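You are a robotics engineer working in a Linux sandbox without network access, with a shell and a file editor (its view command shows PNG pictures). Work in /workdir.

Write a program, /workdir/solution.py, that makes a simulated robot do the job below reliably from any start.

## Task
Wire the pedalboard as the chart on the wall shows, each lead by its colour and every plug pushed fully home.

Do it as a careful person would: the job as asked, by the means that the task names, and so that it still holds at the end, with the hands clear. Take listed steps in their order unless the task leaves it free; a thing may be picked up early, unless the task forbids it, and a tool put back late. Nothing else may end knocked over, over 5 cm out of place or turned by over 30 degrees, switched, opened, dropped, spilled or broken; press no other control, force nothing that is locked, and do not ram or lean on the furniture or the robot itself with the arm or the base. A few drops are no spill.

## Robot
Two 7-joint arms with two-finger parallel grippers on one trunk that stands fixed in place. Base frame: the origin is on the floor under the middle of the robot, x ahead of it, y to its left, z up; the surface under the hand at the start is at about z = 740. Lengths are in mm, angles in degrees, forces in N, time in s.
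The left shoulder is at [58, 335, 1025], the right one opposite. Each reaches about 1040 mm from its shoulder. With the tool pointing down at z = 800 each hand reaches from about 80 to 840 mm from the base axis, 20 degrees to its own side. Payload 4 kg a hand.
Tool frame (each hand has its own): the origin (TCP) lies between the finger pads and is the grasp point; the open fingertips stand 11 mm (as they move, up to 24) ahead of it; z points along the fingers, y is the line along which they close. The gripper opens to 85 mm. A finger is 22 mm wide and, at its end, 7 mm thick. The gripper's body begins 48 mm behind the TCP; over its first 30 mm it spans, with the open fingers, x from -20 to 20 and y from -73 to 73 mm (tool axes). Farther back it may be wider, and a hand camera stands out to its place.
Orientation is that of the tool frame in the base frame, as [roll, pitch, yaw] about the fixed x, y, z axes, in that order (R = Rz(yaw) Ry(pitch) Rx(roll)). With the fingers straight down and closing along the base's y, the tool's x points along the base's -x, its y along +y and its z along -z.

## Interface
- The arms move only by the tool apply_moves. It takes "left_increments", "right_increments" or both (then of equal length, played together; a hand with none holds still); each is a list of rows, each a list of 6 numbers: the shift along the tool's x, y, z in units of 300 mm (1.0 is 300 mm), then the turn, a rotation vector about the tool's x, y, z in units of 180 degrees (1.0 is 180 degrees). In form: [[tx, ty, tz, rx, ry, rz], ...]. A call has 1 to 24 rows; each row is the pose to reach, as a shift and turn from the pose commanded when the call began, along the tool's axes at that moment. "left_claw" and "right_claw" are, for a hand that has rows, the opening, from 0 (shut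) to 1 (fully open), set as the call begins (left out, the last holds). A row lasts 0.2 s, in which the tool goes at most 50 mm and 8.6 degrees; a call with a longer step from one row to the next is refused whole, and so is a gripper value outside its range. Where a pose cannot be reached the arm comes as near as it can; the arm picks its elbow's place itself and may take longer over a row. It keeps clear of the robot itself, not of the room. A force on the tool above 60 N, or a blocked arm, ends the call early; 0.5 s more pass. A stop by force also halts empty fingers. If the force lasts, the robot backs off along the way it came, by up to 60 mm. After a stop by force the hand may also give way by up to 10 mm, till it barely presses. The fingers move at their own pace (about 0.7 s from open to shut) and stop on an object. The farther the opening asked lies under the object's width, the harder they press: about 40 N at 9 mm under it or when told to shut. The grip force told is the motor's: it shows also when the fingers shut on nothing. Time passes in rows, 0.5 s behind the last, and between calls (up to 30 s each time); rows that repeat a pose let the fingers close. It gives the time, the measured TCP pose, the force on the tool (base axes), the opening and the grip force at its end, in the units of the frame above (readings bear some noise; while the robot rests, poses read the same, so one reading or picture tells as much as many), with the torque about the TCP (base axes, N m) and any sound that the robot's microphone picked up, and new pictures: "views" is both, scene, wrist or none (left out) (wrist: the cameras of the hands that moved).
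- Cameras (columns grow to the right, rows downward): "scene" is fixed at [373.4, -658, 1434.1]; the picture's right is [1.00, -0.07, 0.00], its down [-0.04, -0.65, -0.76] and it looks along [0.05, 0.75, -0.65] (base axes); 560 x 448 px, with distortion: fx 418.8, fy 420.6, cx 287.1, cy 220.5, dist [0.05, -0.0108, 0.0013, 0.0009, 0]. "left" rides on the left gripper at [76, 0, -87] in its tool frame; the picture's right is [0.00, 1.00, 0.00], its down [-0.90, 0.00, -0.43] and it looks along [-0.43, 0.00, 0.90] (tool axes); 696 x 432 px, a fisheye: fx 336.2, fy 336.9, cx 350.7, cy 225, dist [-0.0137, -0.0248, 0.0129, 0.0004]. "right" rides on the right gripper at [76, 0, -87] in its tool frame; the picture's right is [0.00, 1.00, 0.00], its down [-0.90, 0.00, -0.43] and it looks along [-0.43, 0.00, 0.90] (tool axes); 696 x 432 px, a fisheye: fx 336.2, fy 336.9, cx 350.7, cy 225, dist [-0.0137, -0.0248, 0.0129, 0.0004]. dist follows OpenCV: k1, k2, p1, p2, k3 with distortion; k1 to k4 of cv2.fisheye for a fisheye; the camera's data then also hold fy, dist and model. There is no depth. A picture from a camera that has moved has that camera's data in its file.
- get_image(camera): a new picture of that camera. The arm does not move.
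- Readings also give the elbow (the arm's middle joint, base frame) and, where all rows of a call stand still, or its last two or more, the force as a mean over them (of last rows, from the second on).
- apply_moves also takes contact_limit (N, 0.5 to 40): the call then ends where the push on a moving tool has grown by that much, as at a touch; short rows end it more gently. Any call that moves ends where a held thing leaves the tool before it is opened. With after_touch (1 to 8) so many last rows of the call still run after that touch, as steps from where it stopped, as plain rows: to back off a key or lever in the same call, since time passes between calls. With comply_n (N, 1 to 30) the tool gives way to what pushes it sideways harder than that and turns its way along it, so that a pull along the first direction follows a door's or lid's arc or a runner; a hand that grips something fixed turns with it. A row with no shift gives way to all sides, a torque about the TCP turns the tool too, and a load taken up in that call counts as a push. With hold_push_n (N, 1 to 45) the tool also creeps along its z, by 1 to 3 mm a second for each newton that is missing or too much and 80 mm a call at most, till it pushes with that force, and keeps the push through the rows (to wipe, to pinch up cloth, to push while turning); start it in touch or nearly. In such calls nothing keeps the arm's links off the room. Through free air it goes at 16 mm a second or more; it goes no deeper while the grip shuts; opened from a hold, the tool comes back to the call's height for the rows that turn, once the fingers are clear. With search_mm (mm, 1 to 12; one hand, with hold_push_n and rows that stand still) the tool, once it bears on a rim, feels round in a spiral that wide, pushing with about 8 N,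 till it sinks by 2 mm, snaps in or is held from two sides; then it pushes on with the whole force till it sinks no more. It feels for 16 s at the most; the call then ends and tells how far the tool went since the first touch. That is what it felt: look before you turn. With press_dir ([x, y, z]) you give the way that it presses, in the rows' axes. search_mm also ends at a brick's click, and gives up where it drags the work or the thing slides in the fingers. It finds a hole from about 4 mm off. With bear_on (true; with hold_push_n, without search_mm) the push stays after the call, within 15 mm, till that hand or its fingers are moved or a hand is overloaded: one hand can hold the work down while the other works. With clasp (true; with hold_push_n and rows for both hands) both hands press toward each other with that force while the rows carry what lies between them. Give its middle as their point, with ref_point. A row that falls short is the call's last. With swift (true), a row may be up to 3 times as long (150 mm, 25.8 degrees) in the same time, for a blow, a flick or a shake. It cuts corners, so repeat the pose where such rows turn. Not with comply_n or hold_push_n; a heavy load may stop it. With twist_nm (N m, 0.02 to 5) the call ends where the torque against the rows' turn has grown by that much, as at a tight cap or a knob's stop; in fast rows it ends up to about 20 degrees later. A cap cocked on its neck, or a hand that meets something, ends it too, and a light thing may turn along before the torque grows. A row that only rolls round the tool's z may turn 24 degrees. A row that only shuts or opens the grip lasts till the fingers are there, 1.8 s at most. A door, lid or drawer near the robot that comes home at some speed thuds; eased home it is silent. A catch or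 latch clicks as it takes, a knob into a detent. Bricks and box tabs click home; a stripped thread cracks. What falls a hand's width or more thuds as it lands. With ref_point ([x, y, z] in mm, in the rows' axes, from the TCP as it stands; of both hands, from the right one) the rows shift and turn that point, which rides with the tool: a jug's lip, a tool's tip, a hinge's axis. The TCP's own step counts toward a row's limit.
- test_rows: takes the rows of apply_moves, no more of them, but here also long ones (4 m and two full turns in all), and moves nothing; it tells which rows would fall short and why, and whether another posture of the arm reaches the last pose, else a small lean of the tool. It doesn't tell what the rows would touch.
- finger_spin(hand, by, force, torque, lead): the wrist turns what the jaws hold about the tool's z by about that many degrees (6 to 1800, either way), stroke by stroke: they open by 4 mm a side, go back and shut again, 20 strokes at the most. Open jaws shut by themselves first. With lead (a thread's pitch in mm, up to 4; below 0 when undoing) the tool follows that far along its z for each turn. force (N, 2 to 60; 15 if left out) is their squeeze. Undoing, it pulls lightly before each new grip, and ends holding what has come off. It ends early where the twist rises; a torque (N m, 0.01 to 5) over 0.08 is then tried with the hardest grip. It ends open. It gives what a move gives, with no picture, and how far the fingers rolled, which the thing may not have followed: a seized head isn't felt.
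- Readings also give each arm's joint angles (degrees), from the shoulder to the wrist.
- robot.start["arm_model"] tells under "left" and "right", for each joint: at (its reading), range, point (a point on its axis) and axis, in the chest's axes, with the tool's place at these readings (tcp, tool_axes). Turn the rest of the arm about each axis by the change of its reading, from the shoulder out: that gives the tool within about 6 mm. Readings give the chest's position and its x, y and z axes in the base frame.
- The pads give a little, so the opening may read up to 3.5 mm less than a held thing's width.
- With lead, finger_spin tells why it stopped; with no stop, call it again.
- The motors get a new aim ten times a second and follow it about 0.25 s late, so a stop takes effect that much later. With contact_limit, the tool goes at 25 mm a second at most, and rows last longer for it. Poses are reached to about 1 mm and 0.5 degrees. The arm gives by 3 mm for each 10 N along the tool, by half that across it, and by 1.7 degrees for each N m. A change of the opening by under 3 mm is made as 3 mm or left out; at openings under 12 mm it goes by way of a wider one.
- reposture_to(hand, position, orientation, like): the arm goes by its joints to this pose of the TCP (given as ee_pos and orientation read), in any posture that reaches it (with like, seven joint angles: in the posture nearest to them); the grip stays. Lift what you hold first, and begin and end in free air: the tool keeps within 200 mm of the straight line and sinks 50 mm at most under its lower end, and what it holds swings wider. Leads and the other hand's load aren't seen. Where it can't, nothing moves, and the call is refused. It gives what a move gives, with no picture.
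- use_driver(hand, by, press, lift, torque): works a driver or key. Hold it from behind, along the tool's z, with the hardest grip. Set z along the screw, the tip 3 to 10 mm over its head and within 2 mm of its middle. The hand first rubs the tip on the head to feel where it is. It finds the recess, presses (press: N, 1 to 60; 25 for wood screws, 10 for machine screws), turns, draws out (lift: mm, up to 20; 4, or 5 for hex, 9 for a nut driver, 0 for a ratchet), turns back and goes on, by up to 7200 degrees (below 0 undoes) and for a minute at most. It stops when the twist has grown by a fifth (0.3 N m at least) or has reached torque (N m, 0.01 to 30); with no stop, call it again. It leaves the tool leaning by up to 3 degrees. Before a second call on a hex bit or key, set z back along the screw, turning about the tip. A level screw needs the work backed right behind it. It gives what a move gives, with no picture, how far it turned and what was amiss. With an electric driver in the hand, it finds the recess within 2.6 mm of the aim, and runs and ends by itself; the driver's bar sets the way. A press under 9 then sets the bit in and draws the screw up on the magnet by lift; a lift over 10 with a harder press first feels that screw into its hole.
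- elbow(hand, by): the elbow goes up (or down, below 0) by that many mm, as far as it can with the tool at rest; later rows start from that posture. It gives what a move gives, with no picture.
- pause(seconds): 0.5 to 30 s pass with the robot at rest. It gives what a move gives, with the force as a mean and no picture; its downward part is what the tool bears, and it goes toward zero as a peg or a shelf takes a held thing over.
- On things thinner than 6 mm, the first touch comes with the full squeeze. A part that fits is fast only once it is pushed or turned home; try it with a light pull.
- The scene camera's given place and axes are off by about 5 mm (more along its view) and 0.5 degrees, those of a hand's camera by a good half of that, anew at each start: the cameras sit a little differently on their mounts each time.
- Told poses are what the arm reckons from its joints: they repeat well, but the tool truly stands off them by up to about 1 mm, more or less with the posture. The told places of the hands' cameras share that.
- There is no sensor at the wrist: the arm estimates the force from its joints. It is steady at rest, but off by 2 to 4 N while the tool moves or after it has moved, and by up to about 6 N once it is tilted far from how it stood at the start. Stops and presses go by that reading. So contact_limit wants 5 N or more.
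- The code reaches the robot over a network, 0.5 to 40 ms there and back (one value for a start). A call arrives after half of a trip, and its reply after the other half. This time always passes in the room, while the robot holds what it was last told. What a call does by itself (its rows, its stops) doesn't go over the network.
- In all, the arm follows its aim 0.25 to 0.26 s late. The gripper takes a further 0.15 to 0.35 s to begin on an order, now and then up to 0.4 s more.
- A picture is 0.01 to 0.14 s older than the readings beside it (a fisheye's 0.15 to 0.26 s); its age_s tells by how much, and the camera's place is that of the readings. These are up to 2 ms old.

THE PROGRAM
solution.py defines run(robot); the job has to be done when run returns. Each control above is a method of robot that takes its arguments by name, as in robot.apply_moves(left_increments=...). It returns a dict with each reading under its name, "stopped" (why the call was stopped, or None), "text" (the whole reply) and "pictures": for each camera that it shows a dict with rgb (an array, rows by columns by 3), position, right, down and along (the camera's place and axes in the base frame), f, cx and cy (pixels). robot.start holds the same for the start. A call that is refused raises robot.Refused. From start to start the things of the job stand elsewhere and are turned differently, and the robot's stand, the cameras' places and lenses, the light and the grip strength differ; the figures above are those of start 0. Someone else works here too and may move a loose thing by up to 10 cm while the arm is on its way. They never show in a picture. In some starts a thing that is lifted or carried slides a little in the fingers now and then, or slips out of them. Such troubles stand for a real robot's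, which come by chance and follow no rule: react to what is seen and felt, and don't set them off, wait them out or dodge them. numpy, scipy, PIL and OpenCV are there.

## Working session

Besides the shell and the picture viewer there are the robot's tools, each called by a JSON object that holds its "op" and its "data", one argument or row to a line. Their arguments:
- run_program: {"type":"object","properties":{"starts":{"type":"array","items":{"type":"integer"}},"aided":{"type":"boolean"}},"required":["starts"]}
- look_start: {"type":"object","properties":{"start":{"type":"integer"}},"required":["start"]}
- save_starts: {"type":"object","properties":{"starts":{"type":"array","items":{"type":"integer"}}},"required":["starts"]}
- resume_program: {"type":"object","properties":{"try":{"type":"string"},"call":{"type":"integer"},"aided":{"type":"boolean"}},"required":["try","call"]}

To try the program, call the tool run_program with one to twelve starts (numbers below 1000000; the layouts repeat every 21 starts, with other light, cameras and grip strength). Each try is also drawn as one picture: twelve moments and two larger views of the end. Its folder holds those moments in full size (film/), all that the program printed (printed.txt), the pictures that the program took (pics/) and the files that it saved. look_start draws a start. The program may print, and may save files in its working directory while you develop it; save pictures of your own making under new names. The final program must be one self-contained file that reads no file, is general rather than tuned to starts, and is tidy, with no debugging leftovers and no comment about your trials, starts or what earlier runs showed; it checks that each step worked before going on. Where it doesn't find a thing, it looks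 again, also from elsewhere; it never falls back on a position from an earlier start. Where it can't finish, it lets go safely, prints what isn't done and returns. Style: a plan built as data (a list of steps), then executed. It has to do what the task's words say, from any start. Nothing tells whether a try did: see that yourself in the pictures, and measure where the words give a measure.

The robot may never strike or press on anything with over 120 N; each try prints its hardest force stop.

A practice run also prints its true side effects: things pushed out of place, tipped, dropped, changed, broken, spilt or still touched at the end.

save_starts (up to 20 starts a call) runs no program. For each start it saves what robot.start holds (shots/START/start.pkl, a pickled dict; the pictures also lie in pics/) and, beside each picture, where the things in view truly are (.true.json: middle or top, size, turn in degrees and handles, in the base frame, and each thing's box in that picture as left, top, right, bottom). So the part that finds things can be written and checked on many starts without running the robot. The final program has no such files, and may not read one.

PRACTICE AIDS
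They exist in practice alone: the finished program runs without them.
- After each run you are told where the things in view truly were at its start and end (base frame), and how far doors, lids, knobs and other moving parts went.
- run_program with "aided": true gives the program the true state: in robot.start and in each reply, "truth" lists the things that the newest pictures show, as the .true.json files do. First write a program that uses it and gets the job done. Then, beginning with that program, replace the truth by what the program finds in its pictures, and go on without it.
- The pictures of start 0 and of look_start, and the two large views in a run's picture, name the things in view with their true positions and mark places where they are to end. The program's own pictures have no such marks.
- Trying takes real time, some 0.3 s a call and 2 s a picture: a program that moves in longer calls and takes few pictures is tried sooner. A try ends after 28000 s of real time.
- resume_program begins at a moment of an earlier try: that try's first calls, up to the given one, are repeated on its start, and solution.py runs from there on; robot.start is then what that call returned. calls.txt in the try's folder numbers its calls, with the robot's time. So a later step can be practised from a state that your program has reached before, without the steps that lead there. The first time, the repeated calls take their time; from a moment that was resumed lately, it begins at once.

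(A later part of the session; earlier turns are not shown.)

```bash
cd /workdir && cat src/d_job.py src/z_dev.py
```

```text
# ---------------------------------------------------------------- the job

# In front of the jacks, to the left, over the table, yaw and tilt.
CALIBRATION_POSES = ((120, 0, 160, 0, 45), (70, 70, 130, 0, 30), (70, -70, 130, 0, 30),
                     (70, 0, 110, 35, 20), (70, 0, 110, -35, 20), (110, 0, 90, 0, 25),
                     (60, 60, 90, 0, 10), (60, -60, 90, 0, 0), (100, 0, 210, 0, 0))
STANDOFF = 26.0         # from the pin's tip to the jack, for the last look
HOME_GAP = 0.3          # the body of a seated plug is seen nearer to the pedal than this
SKEW = 28.0             # closing fingers turn a plug straight from this far
FORCE_LIMIT = 34.0
ROUNDS = 6              # how often the plan is gone through for what is still undone
SAG, PITCH_GIVE = 0.05, 0.06    # mm and degrees that the hand gives for each newton of push


@dataclass(frozen=True)
class Hold:
    """How a plug sits between the fingers: its middle ahead of the TCP and under it, and its pin's rise."""
    plug: Plug
    ahead: float
    under: float
    pitch: float = 0.0

    def pose_for(self, plug):
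        """The hand's pose that puts the held plug level in this one's place."""
        pose = Pose(plug.middle, plug.yaw, -self.pitch)
        return pose.shifted(pose.axes @ [self.ahead, 0, -self.under])

    def pose_before(self, board, jack):
        return self.pose_for(plug_at(board, self.plug.colour, jack, jack.takes.pin + STANDOFF))

    def plug_in(self, hand):
        return self.plug.posed(hand.position + hand.axes @ [-self.ahead, 0, self.under],
                               hand.axes @ -heading(0, self.pitch))

    def seen_in(self, view, hand):
        """The hold as a view from the side shows it; None if the plug doesn't show beside the finger."""
        kind, cell, corner = self.plug.kind, 0.25, np.array([-45.0, -15.0])
        aheads, unders = np.meshgrid(np.arange(corner[0], 65, cell), np.arange(corner[1], 55, cell))
        pixels = view.project(hand.position + np.dstack([-aheads, 0 * aheads, unders]) @ hand.axes.T)
        shows = (np.abs(aheads) > 12.2) | (unders > FINGERTIP + 5)
        coloured = (lookup(view.share(self.plug.colour), pixels) - 0.5) * shows
        light = np.dstack([np.log(lookup(layer, pixels) + 10) for layer in np.moveaxis(view.balanced, 2, 0)])
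        steps = np.gradient(cv2.GaussianBlur(light, (0, 0), sigmaX=5, sigmaY=1), cell, axis=0)
        edges = np.tanh(np.linalg.norm(steps, axis=2) / 0.3) * shows

        sight = (view.position - hand.position) @ hand.axes - [0, 0, self.under]
        half, tail, slant = kind.body / 2, -kind.body / 2 - kind.boot, np.hypot(*sight[1:]) / abs(sight[1])

        def grid(alongs, radii):
            return np.add.outer(alongs, 1j * slant * np.r_[radii, np.negative(radii)]).ravel()

        boot = np.arange(1.0, kind.boot)
        boot_edges = -half - boot + 1j * slant * (3.6 - 0.1 * boot)
        parts = ((coloured, 0.3, grid(np.arange(0.4 - half, half, 0.8), np.arange(kind.radius - 0.3, 0, -0.6))),
                 (coloured, 0.5, grid(tail - np.array([0.5, 1.3, 2.1]), [0.4, 1.0, 1.6])),
                 (np.maximum(coloured, 0), -0.5, grid(np.r_[tail + boot, half + np.arange(1, 4)], [0.5, 1.5])),
                 (edges, 0.5, grid(half + np.arange(1.5, kind.pin - 2), [kind.pin_radius])),
                 (edges, 0.7, np.r_[boot_edges, boot_edges.conj()]))

        best = np.array([self.ahead, self.under, self.pitch])
        for spans, strides in (((10, 10, 36), (1, 1, 3)), ((1, 1, 3), (0.25, 0.25, 0.5))):
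            trials = best + list(product(*(np.arange(-span, span + 0.01, by) for span, by in zip(spans, strides))))
            score = -np.abs(trials - [self.ahead, self.under, self.pitch]) @ [0.2, 0.2, 0.1]
            for layer, weight, points in parts:
                places = trials[:, :1] + 1j * trials[:, 1:2] + points * np.exp(-1j * np.radians(trials[:, 2:]))
                score += weight * lookup(layer, (np.dstack([places.real, places.imag]) - corner) / cell).sum(axis=1)
            best = trials[score.argmax()]
        trace("score", score.max())
        return Hold(self.plug, *best) if score.max() > 6 else None


class Job:
    def __init__(self, robot):
        self.robot = robot
        self.hands = [Hand(robot, "left"), Hand(robot, "right")]
        self.hand = None
        self.wiring, self.kinds = {}, {}
        self.last_seen = {}     # colour: its loose plugs
        self.lying_over = set()     # colours of leads that cross: the upper one, the lower one
        self.approached = set()
        self.seated = set()
        self.blocked = []       # where the fingers have already come down for the present plug
        self.pressed = set()    # jacks whose plug got a second push

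    def use(self, hand):
        for other in self.hands:
            if other is not hand:
                other.park()
        self.hand = hand
        return hand

    def hand_for(self, *points, yaw=0.0):
        """Take the hand that gets to the points most easily, and to a plug that lies at this yaw."""
        def effort(hand):
            stretch = max(hand.stretch(Pose(point)) for point in points)
            skew = abs(wrap(hand.yaw_along(yaw) - yaw))
            return stretch + 2000 * (stretch > hand.REACH) + 10 * skew - 25 * (hand is self.hand)

        return self.use(min(self.hands, key=effort))

    @property
    def board(self):
        return (self.hand or self.hands[0]).board

    # Getting to know the scene.

    def locate_board(self):
        views = [View(self.robot.start["pictures"][hand.side]) for hand in self.hands]
        board = find_board(views)
        for hand, ahead in zip(self.hands * 2, (430, 430, 550, 550)):
            if board is None:
                hand.go(Pose(np.array([ahead, 200.0 * hand.sign, TABLE_Z + 330])), look=True)
                views.append(hand.view())
                board = find_board(views[2:])
        if board is None:
            raise Setback("the pedalboard is not in sight")
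        for hand in self.hands:
            hand.board = board

    def calibrate(self, hand):
        self.use(hand)
        middle = np.clip(70 * hand.sign - hand.board.middle[1], -110, 110)
        views = [hand.look_from(front, middle + left, *rest) for front, left, *rest in CALIBRATION_POSES]
        pictures = [view.picture for view in views]
        result = calibrate(pictures, hand.board)
        if result is None:
            hand.board = find_board(views) or hand.board
            result = calibrate(pictures, hand.board)
        if result is None:
            raise Setback("the jacks don't show clearly")
        hand.mount, hand.board = result

    def read_chart(self):
        hand = self.hand_for(self.board.middle)
        for front, height, tilt in ((30, 280, 75), (110, 270, 80), (0, 250, 85)):
            self.wiring = read_chart(hand.look_from(front, 0, height, tilt=tilt), hand.board)
            if self.wiring:
                self.kinds = {colour: jacks[0].takes for colour, jacks in self.wiring.items()}
                return
        raise Setback("the chart can't be read")

    def note(self, view):
        occupied = {colour: self.seated.intersection(jacks) for colour, jacks in self.wiring.items()}
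        table = TableMap(view, self.board, self.kinds, occupied)
        for colour, plugs in table.plugs.items():
            del plugs[max(self.loose(colour), 1):]
            if sum(plug.likeness > PLAIN for plug in plugs) >= max(self.loose(colour), 1):
                self.last_seen[colour] = plugs
        return table

    def loose(self, colour):
        return len(set(self.wiring[colour]) - self.seated)

    def survey(self, left, front=110, height=170):
        left = np.clip(left, -230, 230)
        hand = self.hand_for(self.board.at(front, left, height))
        return self.note(hand.look_from(front, left, height, tilt=-10))

    def find_leads(self):
        for left in (-130, 150):
            table = self.survey(left)
            self.lying_over |= {(upper, colour) for colour, plugs in table.plugs.items() for plug in plugs
                                for upper, _ in table.crossings(plug)}

    def find_plug(self, colour, jack):
        """The loose plug that is to go into the jack."""
        known = [self.board.left_of(plug.middle) for plug in self.last_seen.get(colour, [])]
        first = np.mean(known or [jack.offset])
        side = jack.offset - np.mean([each.offset for each in self.wiring[colour]])
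        faint = []
        places = ((first,), (first + 70, 170), (first - 70, 70), (-190, 140, 230), (0, 140, 230), (190, 140, 230))
        for looks, place in enumerate(places):
            table = self.survey(*place)
            plain = [plug for plug in table.plugs[colour] if plug.likeness > PLAIN]
            if len(plain) >= self.loose(colour) or plain and looks:
                return max(plain, key=lambda plug: side * self.board.left_of(plug.tail))
            faint += table.plugs[colour]
            if faint and looks >= 2:
                return max(faint, key=lambda plug: plug.likeness)
        raise Setback(f"no loose {colour} plug is in sight")

    def look_closely(self, plug):
        """Hold the camera over a plug, following it if it has moved. Gives what lies around it."""
        hand = self.hand
        for ahead, height in ((36, 104), (20, 120), (50, 112)):
            yaw = hand.yaw_across(plug.yaw) if self.lies_backward(plug) else hand.yaw_along(plug.yaw)
            pose = Pose(plug.grip + ahead * heading(yaw), yaw, -12).at_height(hand.board.table + height)
            pose = pose.shifted(1.5 * max(hand.stretch(pose) - hand.REACH, 0) * unit(hand.shoulder - pose.position))
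            hand.travel(pose, opening=hand.OPEN, look=True)
            table = self.note(hand.view())
            if not table.plugs[plug.colour]:
                continue
            expected = plug
            plug = min(table.plugs[plug.colour], key=lambda each: np.linalg.norm(each.middle - expected.middle))
            if np.linalg.norm(plug.middle - expected.middle) < 15 and abs(wrap(plug.yaw - expected.yaw)) < 20:
                return Surroundings(table, plug, [colour for colour in self.wiring if self.loose(colour) < 2])
        raise Setback(f"the {plug.colour} plug is no longer where it was seen")

    # Taking and laying down.

    def lies_backward(self, plug):
        """Whether the wrist can't turn far enough to take the plug the right way round."""
        return abs(wrap(self.hand.yaw_along(plug.yaw) - plug.yaw)) > SKEW

    def hindrance(self, grasp):
        """A cost for what is in the gripper's way but for the table's clutter: pedals, seated plugs, past bumps."""
        board = self.board
        way = np.linspace(grasp.landing, grasp.point, 6)
        cos, sin = np.abs(heading(grasp.yaw - board.yaw)[:2])
        near_board = board.front_of(way).min() < max(23 * cos + 55 * sin, 12 + 11 * cos + 21 * sin)
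        seated = [board.at(front, jack.offset) for jack in self.seated for front in range(0, 56, 5)]
        offsets = np.reshape(seated, (-1, 1, 3)) - way
        under_plug = np.any((np.abs(offsets @ heading(grasp.yaw)) < 24)
                            & (np.abs(offsets @ heading(grasp.yaw + 90)) < 42))
        bumps = sum(np.linalg.norm((point - grasp.landing)[:2]) < 10 for point in self.blocked)
        return 2000 * (near_board or under_plug) + 120 * bumps

    def take(self, grasp, yaw, opening):
        """Bring the fingers down, slide them to the grasp's point with this opening, and shut them.

        Gives how far over the table they are.
        """
        hand = self.hand
        down, there = (Pose(point, yaw).at_height(hand.board.table + FINGERTIP)
                       for point in (grasp.landing, grasp.point))
        hand.go(down.at_height(hand.position[2]), down.shifted(62 * UP), opening=grasp.opening, rest=2)
        hand.move(down.shifted(-1.2 * UP), stride=5, rest=1, contact_limit=9)
        short = hand.position[2] - down.position[2]
        self.blocked.append(grasp.landing)
        if short > 8:
            raise Setback("the fingers met something on the way down")
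        raised = (short + (1 if short > 2.2 else 0.3)) * UP
        if np.linalg.norm(there.position - down.position) > 1.5:
            hand.move(down.shifted(raised), opening=max(opening, grasp.opening), rest=3)
            if not hand.move(there.shifted(raised), stride=4, contact_limit=12):
                raise Setback("the fingers met something on the table")
        hand.move(there.shifted(raised), opening=0, rest=4)
        if hand.width < 0.6:
            raise Setback("the fingers shut on nothing")
        return raised[2]

    def lay_down(self):
        """Lower what is held to the table, release it and rise."""
        hand = self.hand
        hand.move(hand.aim.at_height(hand.board.table + FINGERTIP + 0.5), stride=5, contact_limit=9)
        self.release()

    def release(self):
        hand = self.hand
        hand.way_back.clear()
        hand.move(opening=min(max(hand.width + 8, 14), hand.OPEN), rest=3)
        hand.go(hand.aim.at_height(max(hand.position[2], hand.board.table + 100)), stride=20)

    def draw_back(self, yaw, distance, room):
        """Just clear of the table, draw what is held back from this direction, and so far out from the board."""
        hand, board = self.hand, self.board
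        lifted = hand.aim.shifted(7 * UP)
        goal = lifted.position - distance * heading(yaw)
        front = np.clip(board.front_of(goal), room, max(NEAR_LIMIT, board.front_of(lifted.position)))
        goal = board.at(front, np.clip(board.left_of(goal), -270, 250), lifted.position[2] - board.table)
        if np.linalg.norm(goal - lifted.position) > 2:
            hand.carry(lifted, replace(lifted, position=goal))

    def pick_up(self, colour, jack):
        """Take the plug for a jack by its body; if that can't be done well, first draw it clear or turn it."""
        for drags in range(4):
            plug = self.find_plug(colour, jack)
            hand = self.hand_for(plug.middle, self.board.at(15, jack.offset), yaw=plug.yaw)
            around = self.look_closely(plug)
            plug, kind = around.plug, jack.takes
            backward = self.lies_backward(plug)
            yaw = hand.yaw_across(plug.yaw) if backward else hand.yaw_along(plug.yaw)
            grasp = min(around.grasps(yaw, self.board.at(70, jack.offset, 0)),
                        key=lambda each: each.cost + self.hindrance(each) + each.on_cable * (50 + 40 * drags))
            trace("grasp", "cable" if grasp.on_cable else "body", "cost", grasp.cost, self.hindrance(grasp), "landing",
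                  np.array([(grasp.landing - plug.grip) @ heading(plug.yaw + turn) for turn in (0, 90)]), grasp.opening,
                  "plug", plug.middle[:2], plug.yaw, hand.side, backward, "hook", around.hook(self.board.at(70, jack.offset, 0)))
            if grasp.on_cable:
                self.take(grasp, hand.yaw_across(grasp.yaw), grasp.opening)
                trace("took", hand.width)
                self.draw_back(grasp.yaw, 50 + 10 * drags, room=120)
                self.lay_down()
                continue
            raised = self.take(grasp, yaw, 2 * kind.radius + 10 + 0.4 * abs(wrap(yaw - plug.yaw, 180)))
            trace("took", raised, hand.width)
            if abs(hand.width - 2 * kind.radius + 0.3) > 1 or raised > kind.radius - 2:
                raise Setback("the fingers have not got the plug alone")
            self.draw_back(plug.yaw, (kind.pin + 15) * around.is_covered(), room=kind.grip + kind.pin + 30)
            if not backward:
                return Hold(plug, kind.grip - kind.body / 2, FINGERTIP - kind.radius + raised - 0.3)
            turned = Pose(self.board.at(115, self.board.left_of(plug.middle), 40), 180.0 * hand.sign)
            hand.carry(*hand.route(turned, 70))
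            self.lay_down()
        raise Setback(f"the {colour} plug can't be drawn clear")

    # Plugging in.

    def side_view(self, jack):
        """The other hand looks across at the plug that is held before a jack. None if it can't get there."""
        helper = next(hand for hand in self.hands if hand is not self.hand)
        front = self.board.front_of(self.hand.position)
        pose = Pose(helper.board.at(front - 76, jack.offset + 105 * helper.sign, 115), self.board.yaw,
                    roll=-48 * helper.sign)
        try:
            helper.travel(pose, height=150 if helper.parked else 115, opening=14, look=True)
        except Setback as trouble:
            trace("no side view", trouble, helper.position - pose.position)
            return None
        return helper.view_of(self.hand)

    def line_up(self, hold, jack):
        """Bring the plug before its jack and see how it sits now. Gives the hold and the jack's place."""
        hand, board = self.hand, self.board
        hand.go(hold.pose_before(board, jack), stride=10, look=True)
        if hand.width < 2 * jack.takes.radius - 2:
            raise Setback("the plug slipped out of the fingers")
        own = hand.view()
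        body = patch(hold.plug_in(hand).middle, hand.aim.yaw, np.arange(-15, 16), [-4, -2, 0, 2, 4])
        trace("colour", np.round([own.sample(own.share(colour), body).sum() for colour in LEAD_COLOURS]), hold.plug.colour)
        if max(LEAD_COLOURS, key=lambda colour: own.sample(own.share(colour), body).sum()) != hold.plug.colour:
            raise Setback("another plug is in the fingers")
        beside = self.side_view(jack)
        new = beside and hold.seen_in(beside, hand)
        seen = fit_plug(own, (new or hold).plug_in(hand), [3, 1, 0.1, 0.3, 0.1])
        if new is None:
            new = replace(hold, ahead=(hand.position - seen.middle) @ hand.axes[:, 0])
        hole = find_jacks(own, board, 4, [jack]).get(jack)
        aside = 0.0 if hole is None else board.left_of(hole) - board.left_of(seen.middle)
        trace("lineup", np.array([hold.ahead, hold.under, hold.pitch]), "->", np.array([new.ahead, new.under, new.pitch]),
              "aside", aside, "centre", (new.plug_in(hand).tip + new.plug_in(hand).tail) / 2 - hand.position,
              "hole", None if hole is None else hole - board.at(0, jack.offset))
        if abs(new.pitch) > 20 or new.under > FINGERTIP - 2:
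            raise Setback("the plug sits badly in the fingers")
        return new, np.clip(aside, -2.5, 2.5) * board.left

    def push(self, home, gap, kind):
        """Push the plug along the jack, from this gap on, till it bears hard. Tells whether the jack has it."""
        hand, inward = self.hand, self.board.inward
        idle = hand.force @ inward
        aim, force, snapped, seated = gap, 0.0, False, False
        while force < FORCE_LIMIT and aim > -24 and not seated:
            aim -= 12 if aim > kind.pin else 4
            pose = replace(home.shifted(SAG * force * UP - aim * inward), tilt=home.tilt + PITCH_GIVE * force)
            if not hand.move(pose, stride=2.5, rest=1):
                break
            before, gap = gap, (home.position - hand.position) @ inward
            force = max(idle - hand.force @ inward, 0)
            snapped |= "snap" in str(hand.reading.get("heard"))
            trace("  push", round(aim, 1), "gap", round(gap, 1), "F", round(force, 1), hand.reading.get("heard") or "",
                  (hand.position - home.position)[1:])
            if force > 16 and gap > kind.catch:
                break
            seated = before - gap < 0.7 and (force > 15 if snapped else force > 24 and abs(gap) < 1)
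        hand.move(home.shifted(-(gap + 0.5) * inward), stride=5)
        return snapped or gap < kind.catch / 2

    def insert(self, hold, jack):
        hand, board, pin = self.hand, self.board, jack.takes.pin
        before = hold.pose_before(board, jack)
        hand.carry(*hand.route(before, 82))
        hand.way_back.append(before)
        for left, up in ((0, 0), (0, 2.8), (0, -2.8), (2.5, 0), (-2.5, 0)):
            hold, aside = self.line_up(hold, jack)
            home = hold.pose_for(plug_at(board, hold.plug.colour, jack))
            home = home.shifted(aside + left * board.left + (up + 0.5) * UP)
            hand.go(home.shifted(-(pin + 15) * board.inward), home.shifted(-(pin + 4) * board.inward),
                    stride=8, rest=1)
            self.approached.add(jack)
            if self.push(home, pin + 4, jack.takes):
                return self.release()
        raise Setback(f"the plug does not go into {jack.name}")

    def look_at_jacks(self, left):
        hand = self.hand_for(self.board.at(25, left, 105))
        return hand.look_from(25, left, 105)

    def gap_in(self, view, colour, jack):
        """How far the plug in a jack stands out from home; None if there is none."""
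        plug = find_in_jack(view, self.board, colour, jack)
        gap = None if plug is None else self.board.front_of(plug.middle) - jack.takes.body / 2
        trace("gap", jack.name, gap)
        if gap is not None and gap < HOME_GAP + 0.6 * (jack in self.pressed):
            self.seated.add(jack)
        else:
            self.seated.discard(jack)
        return gap

    def push_home(self, colour, jack, gap):
        """Take a plug that sticks part way in its jack, and push it in."""
        hand, board, kind = self.hand, self.board, jack.takes
        hold = Hold(plug_at(board, colour, jack), kind.grip - kind.body / 2, FINGERTIP - kind.radius)
        home = hold.pose_for(hold.plug)
        around = home.shifted(-gap * board.inward)
        hand.travel(around.shifted(25 * UP), opening=2 * kind.radius + 8)
        if not hand.move(around, stride=5, contact_limit=9):
            raise Setback("the fingers met something on the way down")
        hand.move(opening=0, rest=4)
        if hand.width > kind.radius:
            self.push(home, gap, kind)
            self.pressed.add(jack)
        self.release()

    def plug_in(self, colour, jack):
        if jack in self.seated:
            return
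        gap = self.gap_in(self.look_at_jacks(jack.offset), colour, jack) if jack in self.approached else None
        if jack in self.seated:
            return
        if gap is None:
            self.insert(self.pick_up(colour, jack), jack)
        else:
            self.push_home(colour, jack, gap)
        self.blocked.clear()
        self.gap_in(self.look_at_jacks(jack.offset), colour, jack)
        if jack not in self.seated:
            raise Setback(f"the plug is not home in {jack.name}")

    def check_all(self):
        """Look over all jacks of the chart once more."""
        unchecked = sorted(((colour, jack) for colour, jacks in self.wiring.items() for jack in jacks),
                           key=lambda end: -end[1].offset)
        while unchecked:
            group = [end for end in unchecked if unchecked[0][1].offset - end[1].offset < 160]
            view = self.look_at_jacks(np.mean([jack.offset for _, jack in group]))
            for end in group:
                self.gap_in(view, *end)
            unchecked = unchecked[len(group):]

    def let_go(self):
        """After a setback: take what is held back the way it came, lay it down, open the fingers and rise."""
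        hand = self.hand
        with suppress(Setback, self.robot.Refused):
            if hand is not None and hand.way_back and hand.width > 1:
                self.use(hand).move(*hand.way_back[::-1], stride=12)
        with suppress(Setback, self.robot.Refused):
            if hand is not None and hand.position[2] < hand.board.table + 95:
                self.release()

    def withdraw(self):
        for hand in self.hands:
            if hand.board is not None:
                hand.park()

    # The plan.

    def plug_step(self, colour, jack):
        return Step(f"plug the {colour} lead into {jack.name}", self.plug_in, (colour, jack), tries=3)

    def wiring_steps(self):
        """One step for each plug, upper leads first, and with few loose plugs left under finished leads."""
        jacks = {colour: sorted(pair, key=lambda jack: jack.offset) for colour, pair in self.wiring.items()}
        lying = {colour: [plug.middle for plug in self.last_seen.get(colour, [])] for colour in jacks}
        board = self.board

        def trouble(first, later):
            right, left = (jack.offset for jack in jacks[first])
            covered = sum(np.clip(min(board.left_of(point) - right, left - board.left_of(point)) + 25, 0, 30)
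                          * np.interp(board.front_of(point), [60, 200], [1.3, 0.4]) for point in lying[later])
            return covered + 30 * ((later, first) in self.lying_over) + 12 * (right > jacks[later][0].offset)

        steps = []
        for colour in min(permutations(jacks), key=lambda order: sum(starmap(trouble, combinations(order, 2)))):
            lies_at = np.mean([board.left_of(point) for point in lying[colour]] or [0])
            goes_left = np.mean([jack.offset for jack in jacks[colour]]) > lies_at
            steps += [self.plug_step(colour, jack) for jack in jacks[colour][::-1 if goes_left else 1]]
        return steps


@dataclass(frozen=True)
class Step:
    text: str
    action: object
    arguments: tuple = ()
    tries: int = 2


def execute(job, plan):
    """Do the steps in turn, each till it works or has had its tries. Gives those that didn't work."""
    undone = []
    for step in plan:
        for _ in range(step.tries):
            try:
                trace("STEP", step.text)
                step.action(*step.arguments)
                break
            except (Setback, job.robot.Refused) as trouble:
                print(f"{step.text}: {trouble}")
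                trace("SETBACK", trouble)
                job.let_go()
        else:
            undone.append(step)
    return undone


def run(robot):
    job = Job(robot)
    undone = []
    preparation = [*(Step(f"ready the {hand.side} arm", hand.unwind) for hand in job.hands),
                   Step("find the pedalboard", job.locate_board),
                   *(Step(f"calibrate the {hand.side} camera", job.calibrate, (hand,)) for hand in job.hands),
                   Step("read the chart", job.read_chart),
                   Step("find the leads", job.find_leads)]
    for step in preparation:
        undone = undone or execute(job, [step])
    if not undone:
        plan = job.wiring_steps()
        for _ in range(ROUNDS):
            execute(job, [*plan, Step("look over the wiring", job.check_all)])
            undone = [step for step in plan if step.arguments[1] not in job.seated]
            if not undone:
                break
    execute(job, [Step("take the hands away", job.withdraw)])
    print("Not done: " + "; ".join(step.text for step in undone) if undone else "The pedalboard is wired.")


import pickle as _pk, time as _tm
np.set_printoptions(suppress=True, precision=1, linewidth=200)
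_log = open("log.txt", "w"); _state = {"n": 0, "t": 0, "pics": []}
def trace(*a):
    if a[0] == "SETBACK": _state["bad"] = _state.get("bad", 0) + 1
    if a[0] == "STEP" and (_state.get("bad", 0) >= 9 or _state["t"] > 1100): raise SystemError("dev abort")
    print(f"[{_state['n']} {_state['t']:.0f}s]", *[round(float(x), 2) if isinstance(x, (float, np.floating)) else x for x in a], file=_log, flush=True)
class _Spy:
    def __init__(s, r): s.r = r; s.start = r.start; s.Refused = r.Refused
    def __getattr__(s, name):
        def call(**k):
            o = getattr(s.r, name)(**k); _state["n"] += 1; _state["t"] = o.get("time", _state["t"])
            if o.get("stopped") or (o.get("heard") and o.get("heard") != "snap"): trace("  !!", o.get("stopped"), o.get("heard"))
            if "short" in o["text"] or "reach" in o["text"]: trace("  ??", [l for l in o["text"].split("\n") if "reach" in l or "short" in l or "joint angles" in l])
            _state.setdefault("joints", []).append((_state["n"], o.get("left_joint angles"), o.get("right_joint angles")))
            if o.get("pictures"):
                _state["pics"].append(dict(n=_state["n"], reply=o))
                if o.get("truth"):
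                    side = list(o["pictures"])[0]; p = np.array(o[side + "_ee_pos"])
                    T = o["truth"]; T = T["things"] if isinstance(T, dict) else T
                    for t in T:
                        if "plug" in t["name"] and np.linalg.norm(np.array(t["centre"]) - p) < 35:
                            trace("   truth", t["name"][:6], np.array(t["centre"]) - p, wrap(t["yaw"] + 90, 180), t["tilt"])
            return o
        return call
_run = run
_Job = Job
class Job(_Job):
    def __init__(s, r): super().__init__(r); _state["job"] = s
def run(robot):
    t = _tm.time()
    try: _run(_Spy(robot))
    except SystemError as e: print(e)
    finally:
        j = _state["job"]
        cal = {h.side: (h.mount, h.board and h.board.middle, h.board and h.board.yaw) for h in j.hands}
        trace("END real", _tm.time() - t, cal)
        _pk.dump(dict(pics=_state["pics"], cal=cal, joints=_state.get('joints')), open("log.pkl", "wb"))
```

```bash
cd /workdir && cat src/a_vision.py
```

```text
"""Wire the pedalboard as the chart on the wall shows.

Both hand cameras are calibrated on the row of jacks, the chart is read, and a plan with one step
for each plug is built and executed. Lengths are in mm, angles in degrees, forces in N.
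"""
from contextlib import suppress
from dataclasses import dataclass, replace
from functools import cached_property
from itertools import combinations, permutations, product, starmap

import cv2
import numpy as np
from scipy.ndimage import map_coordinates
from scipy.optimize import least_squares
from scipy.spatial.transform import Rotation

UP = np.array([0.0, 0.0, 1.0])
TABLE_Z = 740.0
FINGERTIP = 24.0        # nearly shut fingertips ahead of the TCP
SCREWS = 5.9            # the middle of a finger's two screws ahead of the TCP
CABLE_WIDTH = 4.0


@dataclass(frozen=True)
class PlugType:
    radius: float
    body: float         # length of the coloured body
    pin: float
    pin_radius: float
    grip: float         # where it is held, behind the front of the body
    catch: float        # the jack's spring bears when the body is nearer to the pedal than this
    boot: float = 10.0


@dataclass(frozen=True)
class Jack:
    name: str
    offset: float       # to the left of the board's middle
    takes: PlugType


PATCH = PlugType(radius=7.0, body=30.0, pin=30.0, pin_radius=3.1, grip=17.0, catch=14.0)
POWER = PlugType(radius=6.0, body=24.0, pin=10.0, pin_radius=2.5, grip=17.0, catch=5.3)
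JACKS = (
    Jack("BOOST IN", 206, PATCH), Jack("BOOST OUT", 142, PATCH),
    Jack("FUZZ IN", 91, PATCH), Jack("FUZZ DC", 58, POWER), Jack("FUZZ OUT", 25, PATCH),
    Jack("POWER 9V", -26, POWER), Jack("POWER 12V", -58, POWER), Jack("POWER 18V", -90, POWER),
    Jack("ECHO IN", -141, PATCH), Jack("ECHO DC", -174, POWER), Jack("ECHO OUT", -207, PATCH),
)
RED_PEDAL, BLUE_PEDAL = 58.0, -174.0    # their middles along the board
JACK_HEIGHT, PEDAL_HEIGHT = 43.5, 63.0  # over the table

# Hue, half the width of its band, and the saturation of a full pixel.
LEAD_COLOURS = {"yellow": (55, 17, 0.6), "orange": (23.5, 12.5, 0.55),
                "green": (135, 30, 0.42), "purple": (271, 28, 0.38)}
COLOURS = {**LEAD_COLOURS, "red": (2, 14, 0.5), "blue": (217, 24, 0.45)}


# ---------------------------------------------------------------- geometry

def unit(v):
    return v / np.linalg.norm(v, axis=-1, keepdims=True)


def heading(yaw, pitch=0.0):
    """Unit vector with this yaw, rising by pitch."""
    yaw, pitch = np.radians(yaw), np.radians(pitch)
    return np.stack([np.cos(yaw) * np.cos(pitch), np.sin(yaw) * np.cos(pitch),
                     np.sin(pitch) + 0 * yaw], axis=-1)


def yaw_of(v):
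    return np.degrees(np.arctan2(v[..., 1], v[..., 0]))


def wrap(angle, period=360.0):
    return (angle + period / 2) % period - period / 2


def tool_axes(yaw, tilt=0.0, roll=0.0):
    """Fingers down, camera facing along yaw; tilt swings the fingertips forward, roll to the left."""
    return Rotation.from_euler("yxz", [-tilt, roll, yaw], degrees=True).as_matrix() @ np.diag([-1.0, 1.0, -1.0])


def lookup(image, uv):
    """Interpolate an image at an array of (column, row) points."""
    return map_coordinates(image, [uv[..., 1], uv[..., 0]], order=1)


def patch(middle, yaw, alongs, acrosses):
    """A level grid of points around each middle, turned by its yaw."""
    along, across = (grid.reshape(-1, 1) for grid in np.meshgrid(alongs, acrosses))
    return middle[..., None, :] + along * heading(yaw)[..., None, :] + across * heading(yaw + 90)[..., None, :]


def disc(width):
    return cv2.getStructuringElement(cv2.MORPH_ELLIPSE, (width, width))


def peak_offset(before, at, after):
    """Where a parabola through three samples has its top, from the middle one."""
    return 0.5 * (before - after) / np.minimum(before - 2 * at + after, -1e-6)


def correlate(image, shape, mask):
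    """Normalised correlation of the masked shape with each part of the image."""
    def total(layer, weights):
        return cv2.matchTemplate(layer, weights.astype(np.float32), cv2.TM_CCORR)

    image, shape = image - image.mean(), (shape - shape[mask].mean()) * mask
    variation = np.maximum(total(image ** 2, mask) - total(image, mask) ** 2 / mask.sum(), 0)
    return total(image, shape) / np.linalg.norm(shape) / np.sqrt(variation + mask.sum())


@dataclass(frozen=True)
class Board:
    """The middle of the row of jacks and the way that plugs go in."""
    middle: np.ndarray
    yaw: float

    @property
    def inward(self):
        return heading(self.yaw)

    @property
    def left(self):
        return heading(self.yaw + 90)

    @property
    def table(self):
        return self.middle[2] - JACK_HEIGHT

    def at(self, front, left, height=JACK_HEIGHT):
        """The point so far in front of the jacks, left of the middle and over the table."""
        return (self.middle - np.multiply.outer(front, self.inward) + np.multiply.outer(left, self.left)
                + np.multiply.outer(height - JACK_HEIGHT, UP))

    def front_of(self, point):
        return (self.middle - point) @ self.inward

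    def left_of(self, point):
        return (point - self.middle) @ self.left


@dataclass(frozen=True)
class Plug:
    """A plug's pose: the middle of its body and the way its pin points."""
    colour: str
    kind: PlugType
    middle: np.ndarray
    axis: np.ndarray
    likeness: float = 0.0   # how well the picture matched when it was found

    @property
    def yaw(self):
        return float(yaw_of(self.axis))

    @property
    def pitch(self):
        return float(np.degrees(np.arcsin(self.axis[2])))

    @property
    def grip(self):
        return self.along(self.kind.body / 2 - self.kind.grip)

    @property
    def tip(self):
        return self.along(self.kind.body / 2 + self.kind.pin)

    @property
    def tail(self):
        return self.along(-self.kind.body / 2 - self.kind.boot)

    def along(self, distance):
        return self.middle + np.multiply.outer(distance, self.axis)

    def posed(self, middle, axis):
        return replace(self, middle=middle, axis=axis)

    def nudged(self, change):
        """Changed by (ahead, left, up, yaw, pitch)."""
        shift = change[0] * heading(self.yaw) + change[1] * heading(self.yaw + 90) + change[2] * UP
        return self.posed(self.middle + shift, heading(self.yaw + change[3], self.pitch + change[4]))


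# ---------------------------------------------------------------- pictures

class View:
    """A picture of a hand's fisheye camera, with the error of its mount taken out."""

    def __init__(self, picture, mount=np.zeros(6), shift=0.0):
        self.picture = picture
        axes = Rotation.from_matrix(np.array([picture[k] for k in ("right", "down", "along")]).T)
        self.position = np.asarray(picture["position"], float) + axes.apply(mount[:3]) + shift
        self.axes = (axes * Rotation.from_rotvec(mount[3:], degrees=True)).as_matrix()
        self.focal = np.array([picture["f"], picture.get("fy", picture["f"])])
        self.centre = np.array([picture["cx"], picture["cy"]])
        self.lens = np.r_[np.asarray(picture.get("dist", np.zeros(4)))[3::-1], 1.0]

    def project(self, points):
        local = (points - self.position) @ self.axes
        radial = np.hypot(local[..., 0], local[..., 1]) + 1e-9
        angle = np.arctan2(radial, local[..., 2])
        scale = angle * np.polyval(self.lens, angle ** 2) / radial
        return self.centre + self.focal * local[..., :2] * scale[..., None]

    def sample(self, image, points):
        return lookup(image, self.project(points))

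    @cached_property
    def balanced(self):
        rgb = self.picture["rgb"].astype(np.float32)
        level = rgb.mean(axis=2)
        neutral = (level > 40) & (level < 235) & (np.ptp(rgb, axis=2) < 0.3 * level)
        return rgb / np.median(rgb[neutral] / level[neutral, None], axis=0) if neutral.any() else rgb

    @cached_property
    def grey(self):
        return self.balanced.mean(axis=2)

    @cached_property
    def chroma(self):
        """Complex image: its angle is the hue."""
        red, green, blue = np.moveaxis(cv2.GaussianBlur(self.balanced, (0, 0), 0.6), 2, 0)
        return red - (green + blue) / 2 + 0.866j * (green - blue)

    @cached_property
    def saturation(self):
        return (np.abs(self.chroma) / (self.balanced.max(axis=2) + 15)).astype(np.float32)

    @cached_property
    def glare(self):
        """From 0 to 1, how near to overexposed the red is, which makes a warm colour paler and more yellow."""
        red = cv2.GaussianBlur(self.picture["rgb"][..., 0].astype(np.float32), (0, 0), 0.6)
        return np.clip((red / max(np.percentile(red, 99.9), 195) - 0.88) / 0.1, 0, 1)

    def hue_off(self, colour):
        off = wrap(np.angle(self.chroma, deg=True) - COLOURS[colour][0])
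        return np.abs(off - np.clip(off, 0, 10 * self.glare))

    def share(self, colour):
        """From 0 to 1, how much of each pixel has this colour, in light or shade."""
        _, width, full = COLOURS[colour]
        strength = np.clip((self.saturation * (1 + 0.5 * self.glare) / full - 0.25) / 0.65, 0, 1)
        return (strength * np.clip(3 * (1 - self.hue_off(colour) / width), 0, 1)).astype(np.float32)

    def sheen(self, colour):
        """Which pixels could be a highlight on this colour."""
        pale = (self.hue_off(colour) < 32) & (self.saturation > 0.09)
        return (pale | (self.picture["rgb"].min(axis=2) > 225)).astype(np.float32)

    def tint(self, colour):
        """The colour's strength, in proportion to the part of a pixel that it covers."""
        turned = self.chroma * np.exp(-1j * np.radians(COLOURS[colour][0]))
        return np.maximum(turned.real - 1.5 * np.abs(turned.imag), 0).astype(np.float32)


def plug_outline(plug, eye):
    """Points on the edge of a plug's colour as seen from eye, and the way out of the colour."""
    kind, axis = plug.kind, plug.axis
    sight = eye - plug.middle
    across = sight - (sight @ axis) * axis
    near, side = unit(across), unit(np.cross(axis, across))
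    half, radius = kind.body / 2, kind.radius - 0.3
    graze = np.degrees(np.arccos(radius / np.linalg.norm(across)))
    points, outward = [], []

    def add(distance, radius, angles, way=None):
        radial = np.outer(np.cos(np.radians(angles)), near) + np.outer(np.sin(np.radians(angles)), side)
        points.append(plug.along(distance) + radius * radial)
        outward.append(radial if way is None else np.tile(way * axis, (len(angles), 1)))

    for distance in (half - 0.9) * np.sin(np.radians(np.linspace(-80, 80, 19))):
        add(distance, radius, [graze, -graze])
    for end in (1, -1):
        face_shows = end * (sight @ axis) > half + 0.2 * np.linalg.norm(across)
        if not face_shows:
            add(end * (half - 0.2), radius, [-45, -30, -15, 0, 15, 30, 45], end)
        elif end < 0:
            add(-half, 3.7, [-30, -10, 10, 30], end)
    add(-half - kind.boot, CABLE_WIDTH / 2, [-30, -10, 10, 30], 1)
    for distance in (1.5, 2.2, 2.9):
        add(-half - kind.boot - distance, CABLE_WIDTH / 2, [90, -90])
    return np.vstack(points), np.vstack(outward)


def carried(points, plug, change):
    """Where points on a plug go when it changes by (ahead, left, up, yaw, pitch)."""
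    turn = Rotation.from_rotvec(change[3] * UP - change[4] * heading(plug.yaw + 90), degrees=True)
    return plug.nudged(change).middle + turn.apply(points - plug.middle)


def find_edges(view, tint, points, outward, reach):
    """For each outline point: the colour's edge near it, the edge's normal, and whether it is clear."""
    pixels = view.project(points)
    normals = unit(view.project(points + 0.1 * outward) - pixels)
    steps = np.arange(-reach - 1.5, reach + 1.6, 0.5)
    lines = pixels[:, None] + steps[:, None] * normals[:, None]
    sideways = (normals[:, ::-1] * [1, -1])[:, None]
    profile = sum(lookup(tint, lines + k * sideways) for k in (-1, 0, 1)) / 3
    fall = cv2.GaussianBlur(profile[:, :-2] - profile[:, 2:], (7, 1), 1.2)
    rows, best = np.arange(len(fall)), fall[:, 1:-1].argmax(axis=1) + 1
    offset = peak_offset(fall[rows, best - 1], fall[rows, best], fall[rows, best + 1])
    clear = (np.abs(offset) <= 0.5) & (fall[rows, best] > max(1e-3, 0.12 * np.median(fall.max(axis=1))))
    return pixels + (steps[best + 1] + 0.5 * offset)[:, None] * normals, normals, clear


def fit_plug(view, guess, spread, reaches=(6, 3, 2)):
    """Fit a plug's outline to a view; spread tells how far (ahead, left, up, yaw, pitch) may be off."""
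    tint, change = view.tint(guess.colour), np.zeros(5)
    for reach in reaches:
        start = guess.nudged(change)
        points, outward = plug_outline(start, view.position)
        edges, normals, clear = find_edges(view, tint, points, outward, reach)

        def misses(trial):
            step, blur = trial[:5], trial[5]
            gaps = ((view.project(carried(points, start, step)) - edges) * normals).sum(axis=1)
            return np.r_[gaps[clear] - blur, 0.6 * (change + step) / spread, blur]

        change = change + least_squares(misses, np.zeros(6), loss="soft_l1", f_scale=0.5, max_nfev=25).x[:5]
    return guess.nudged(change)
```

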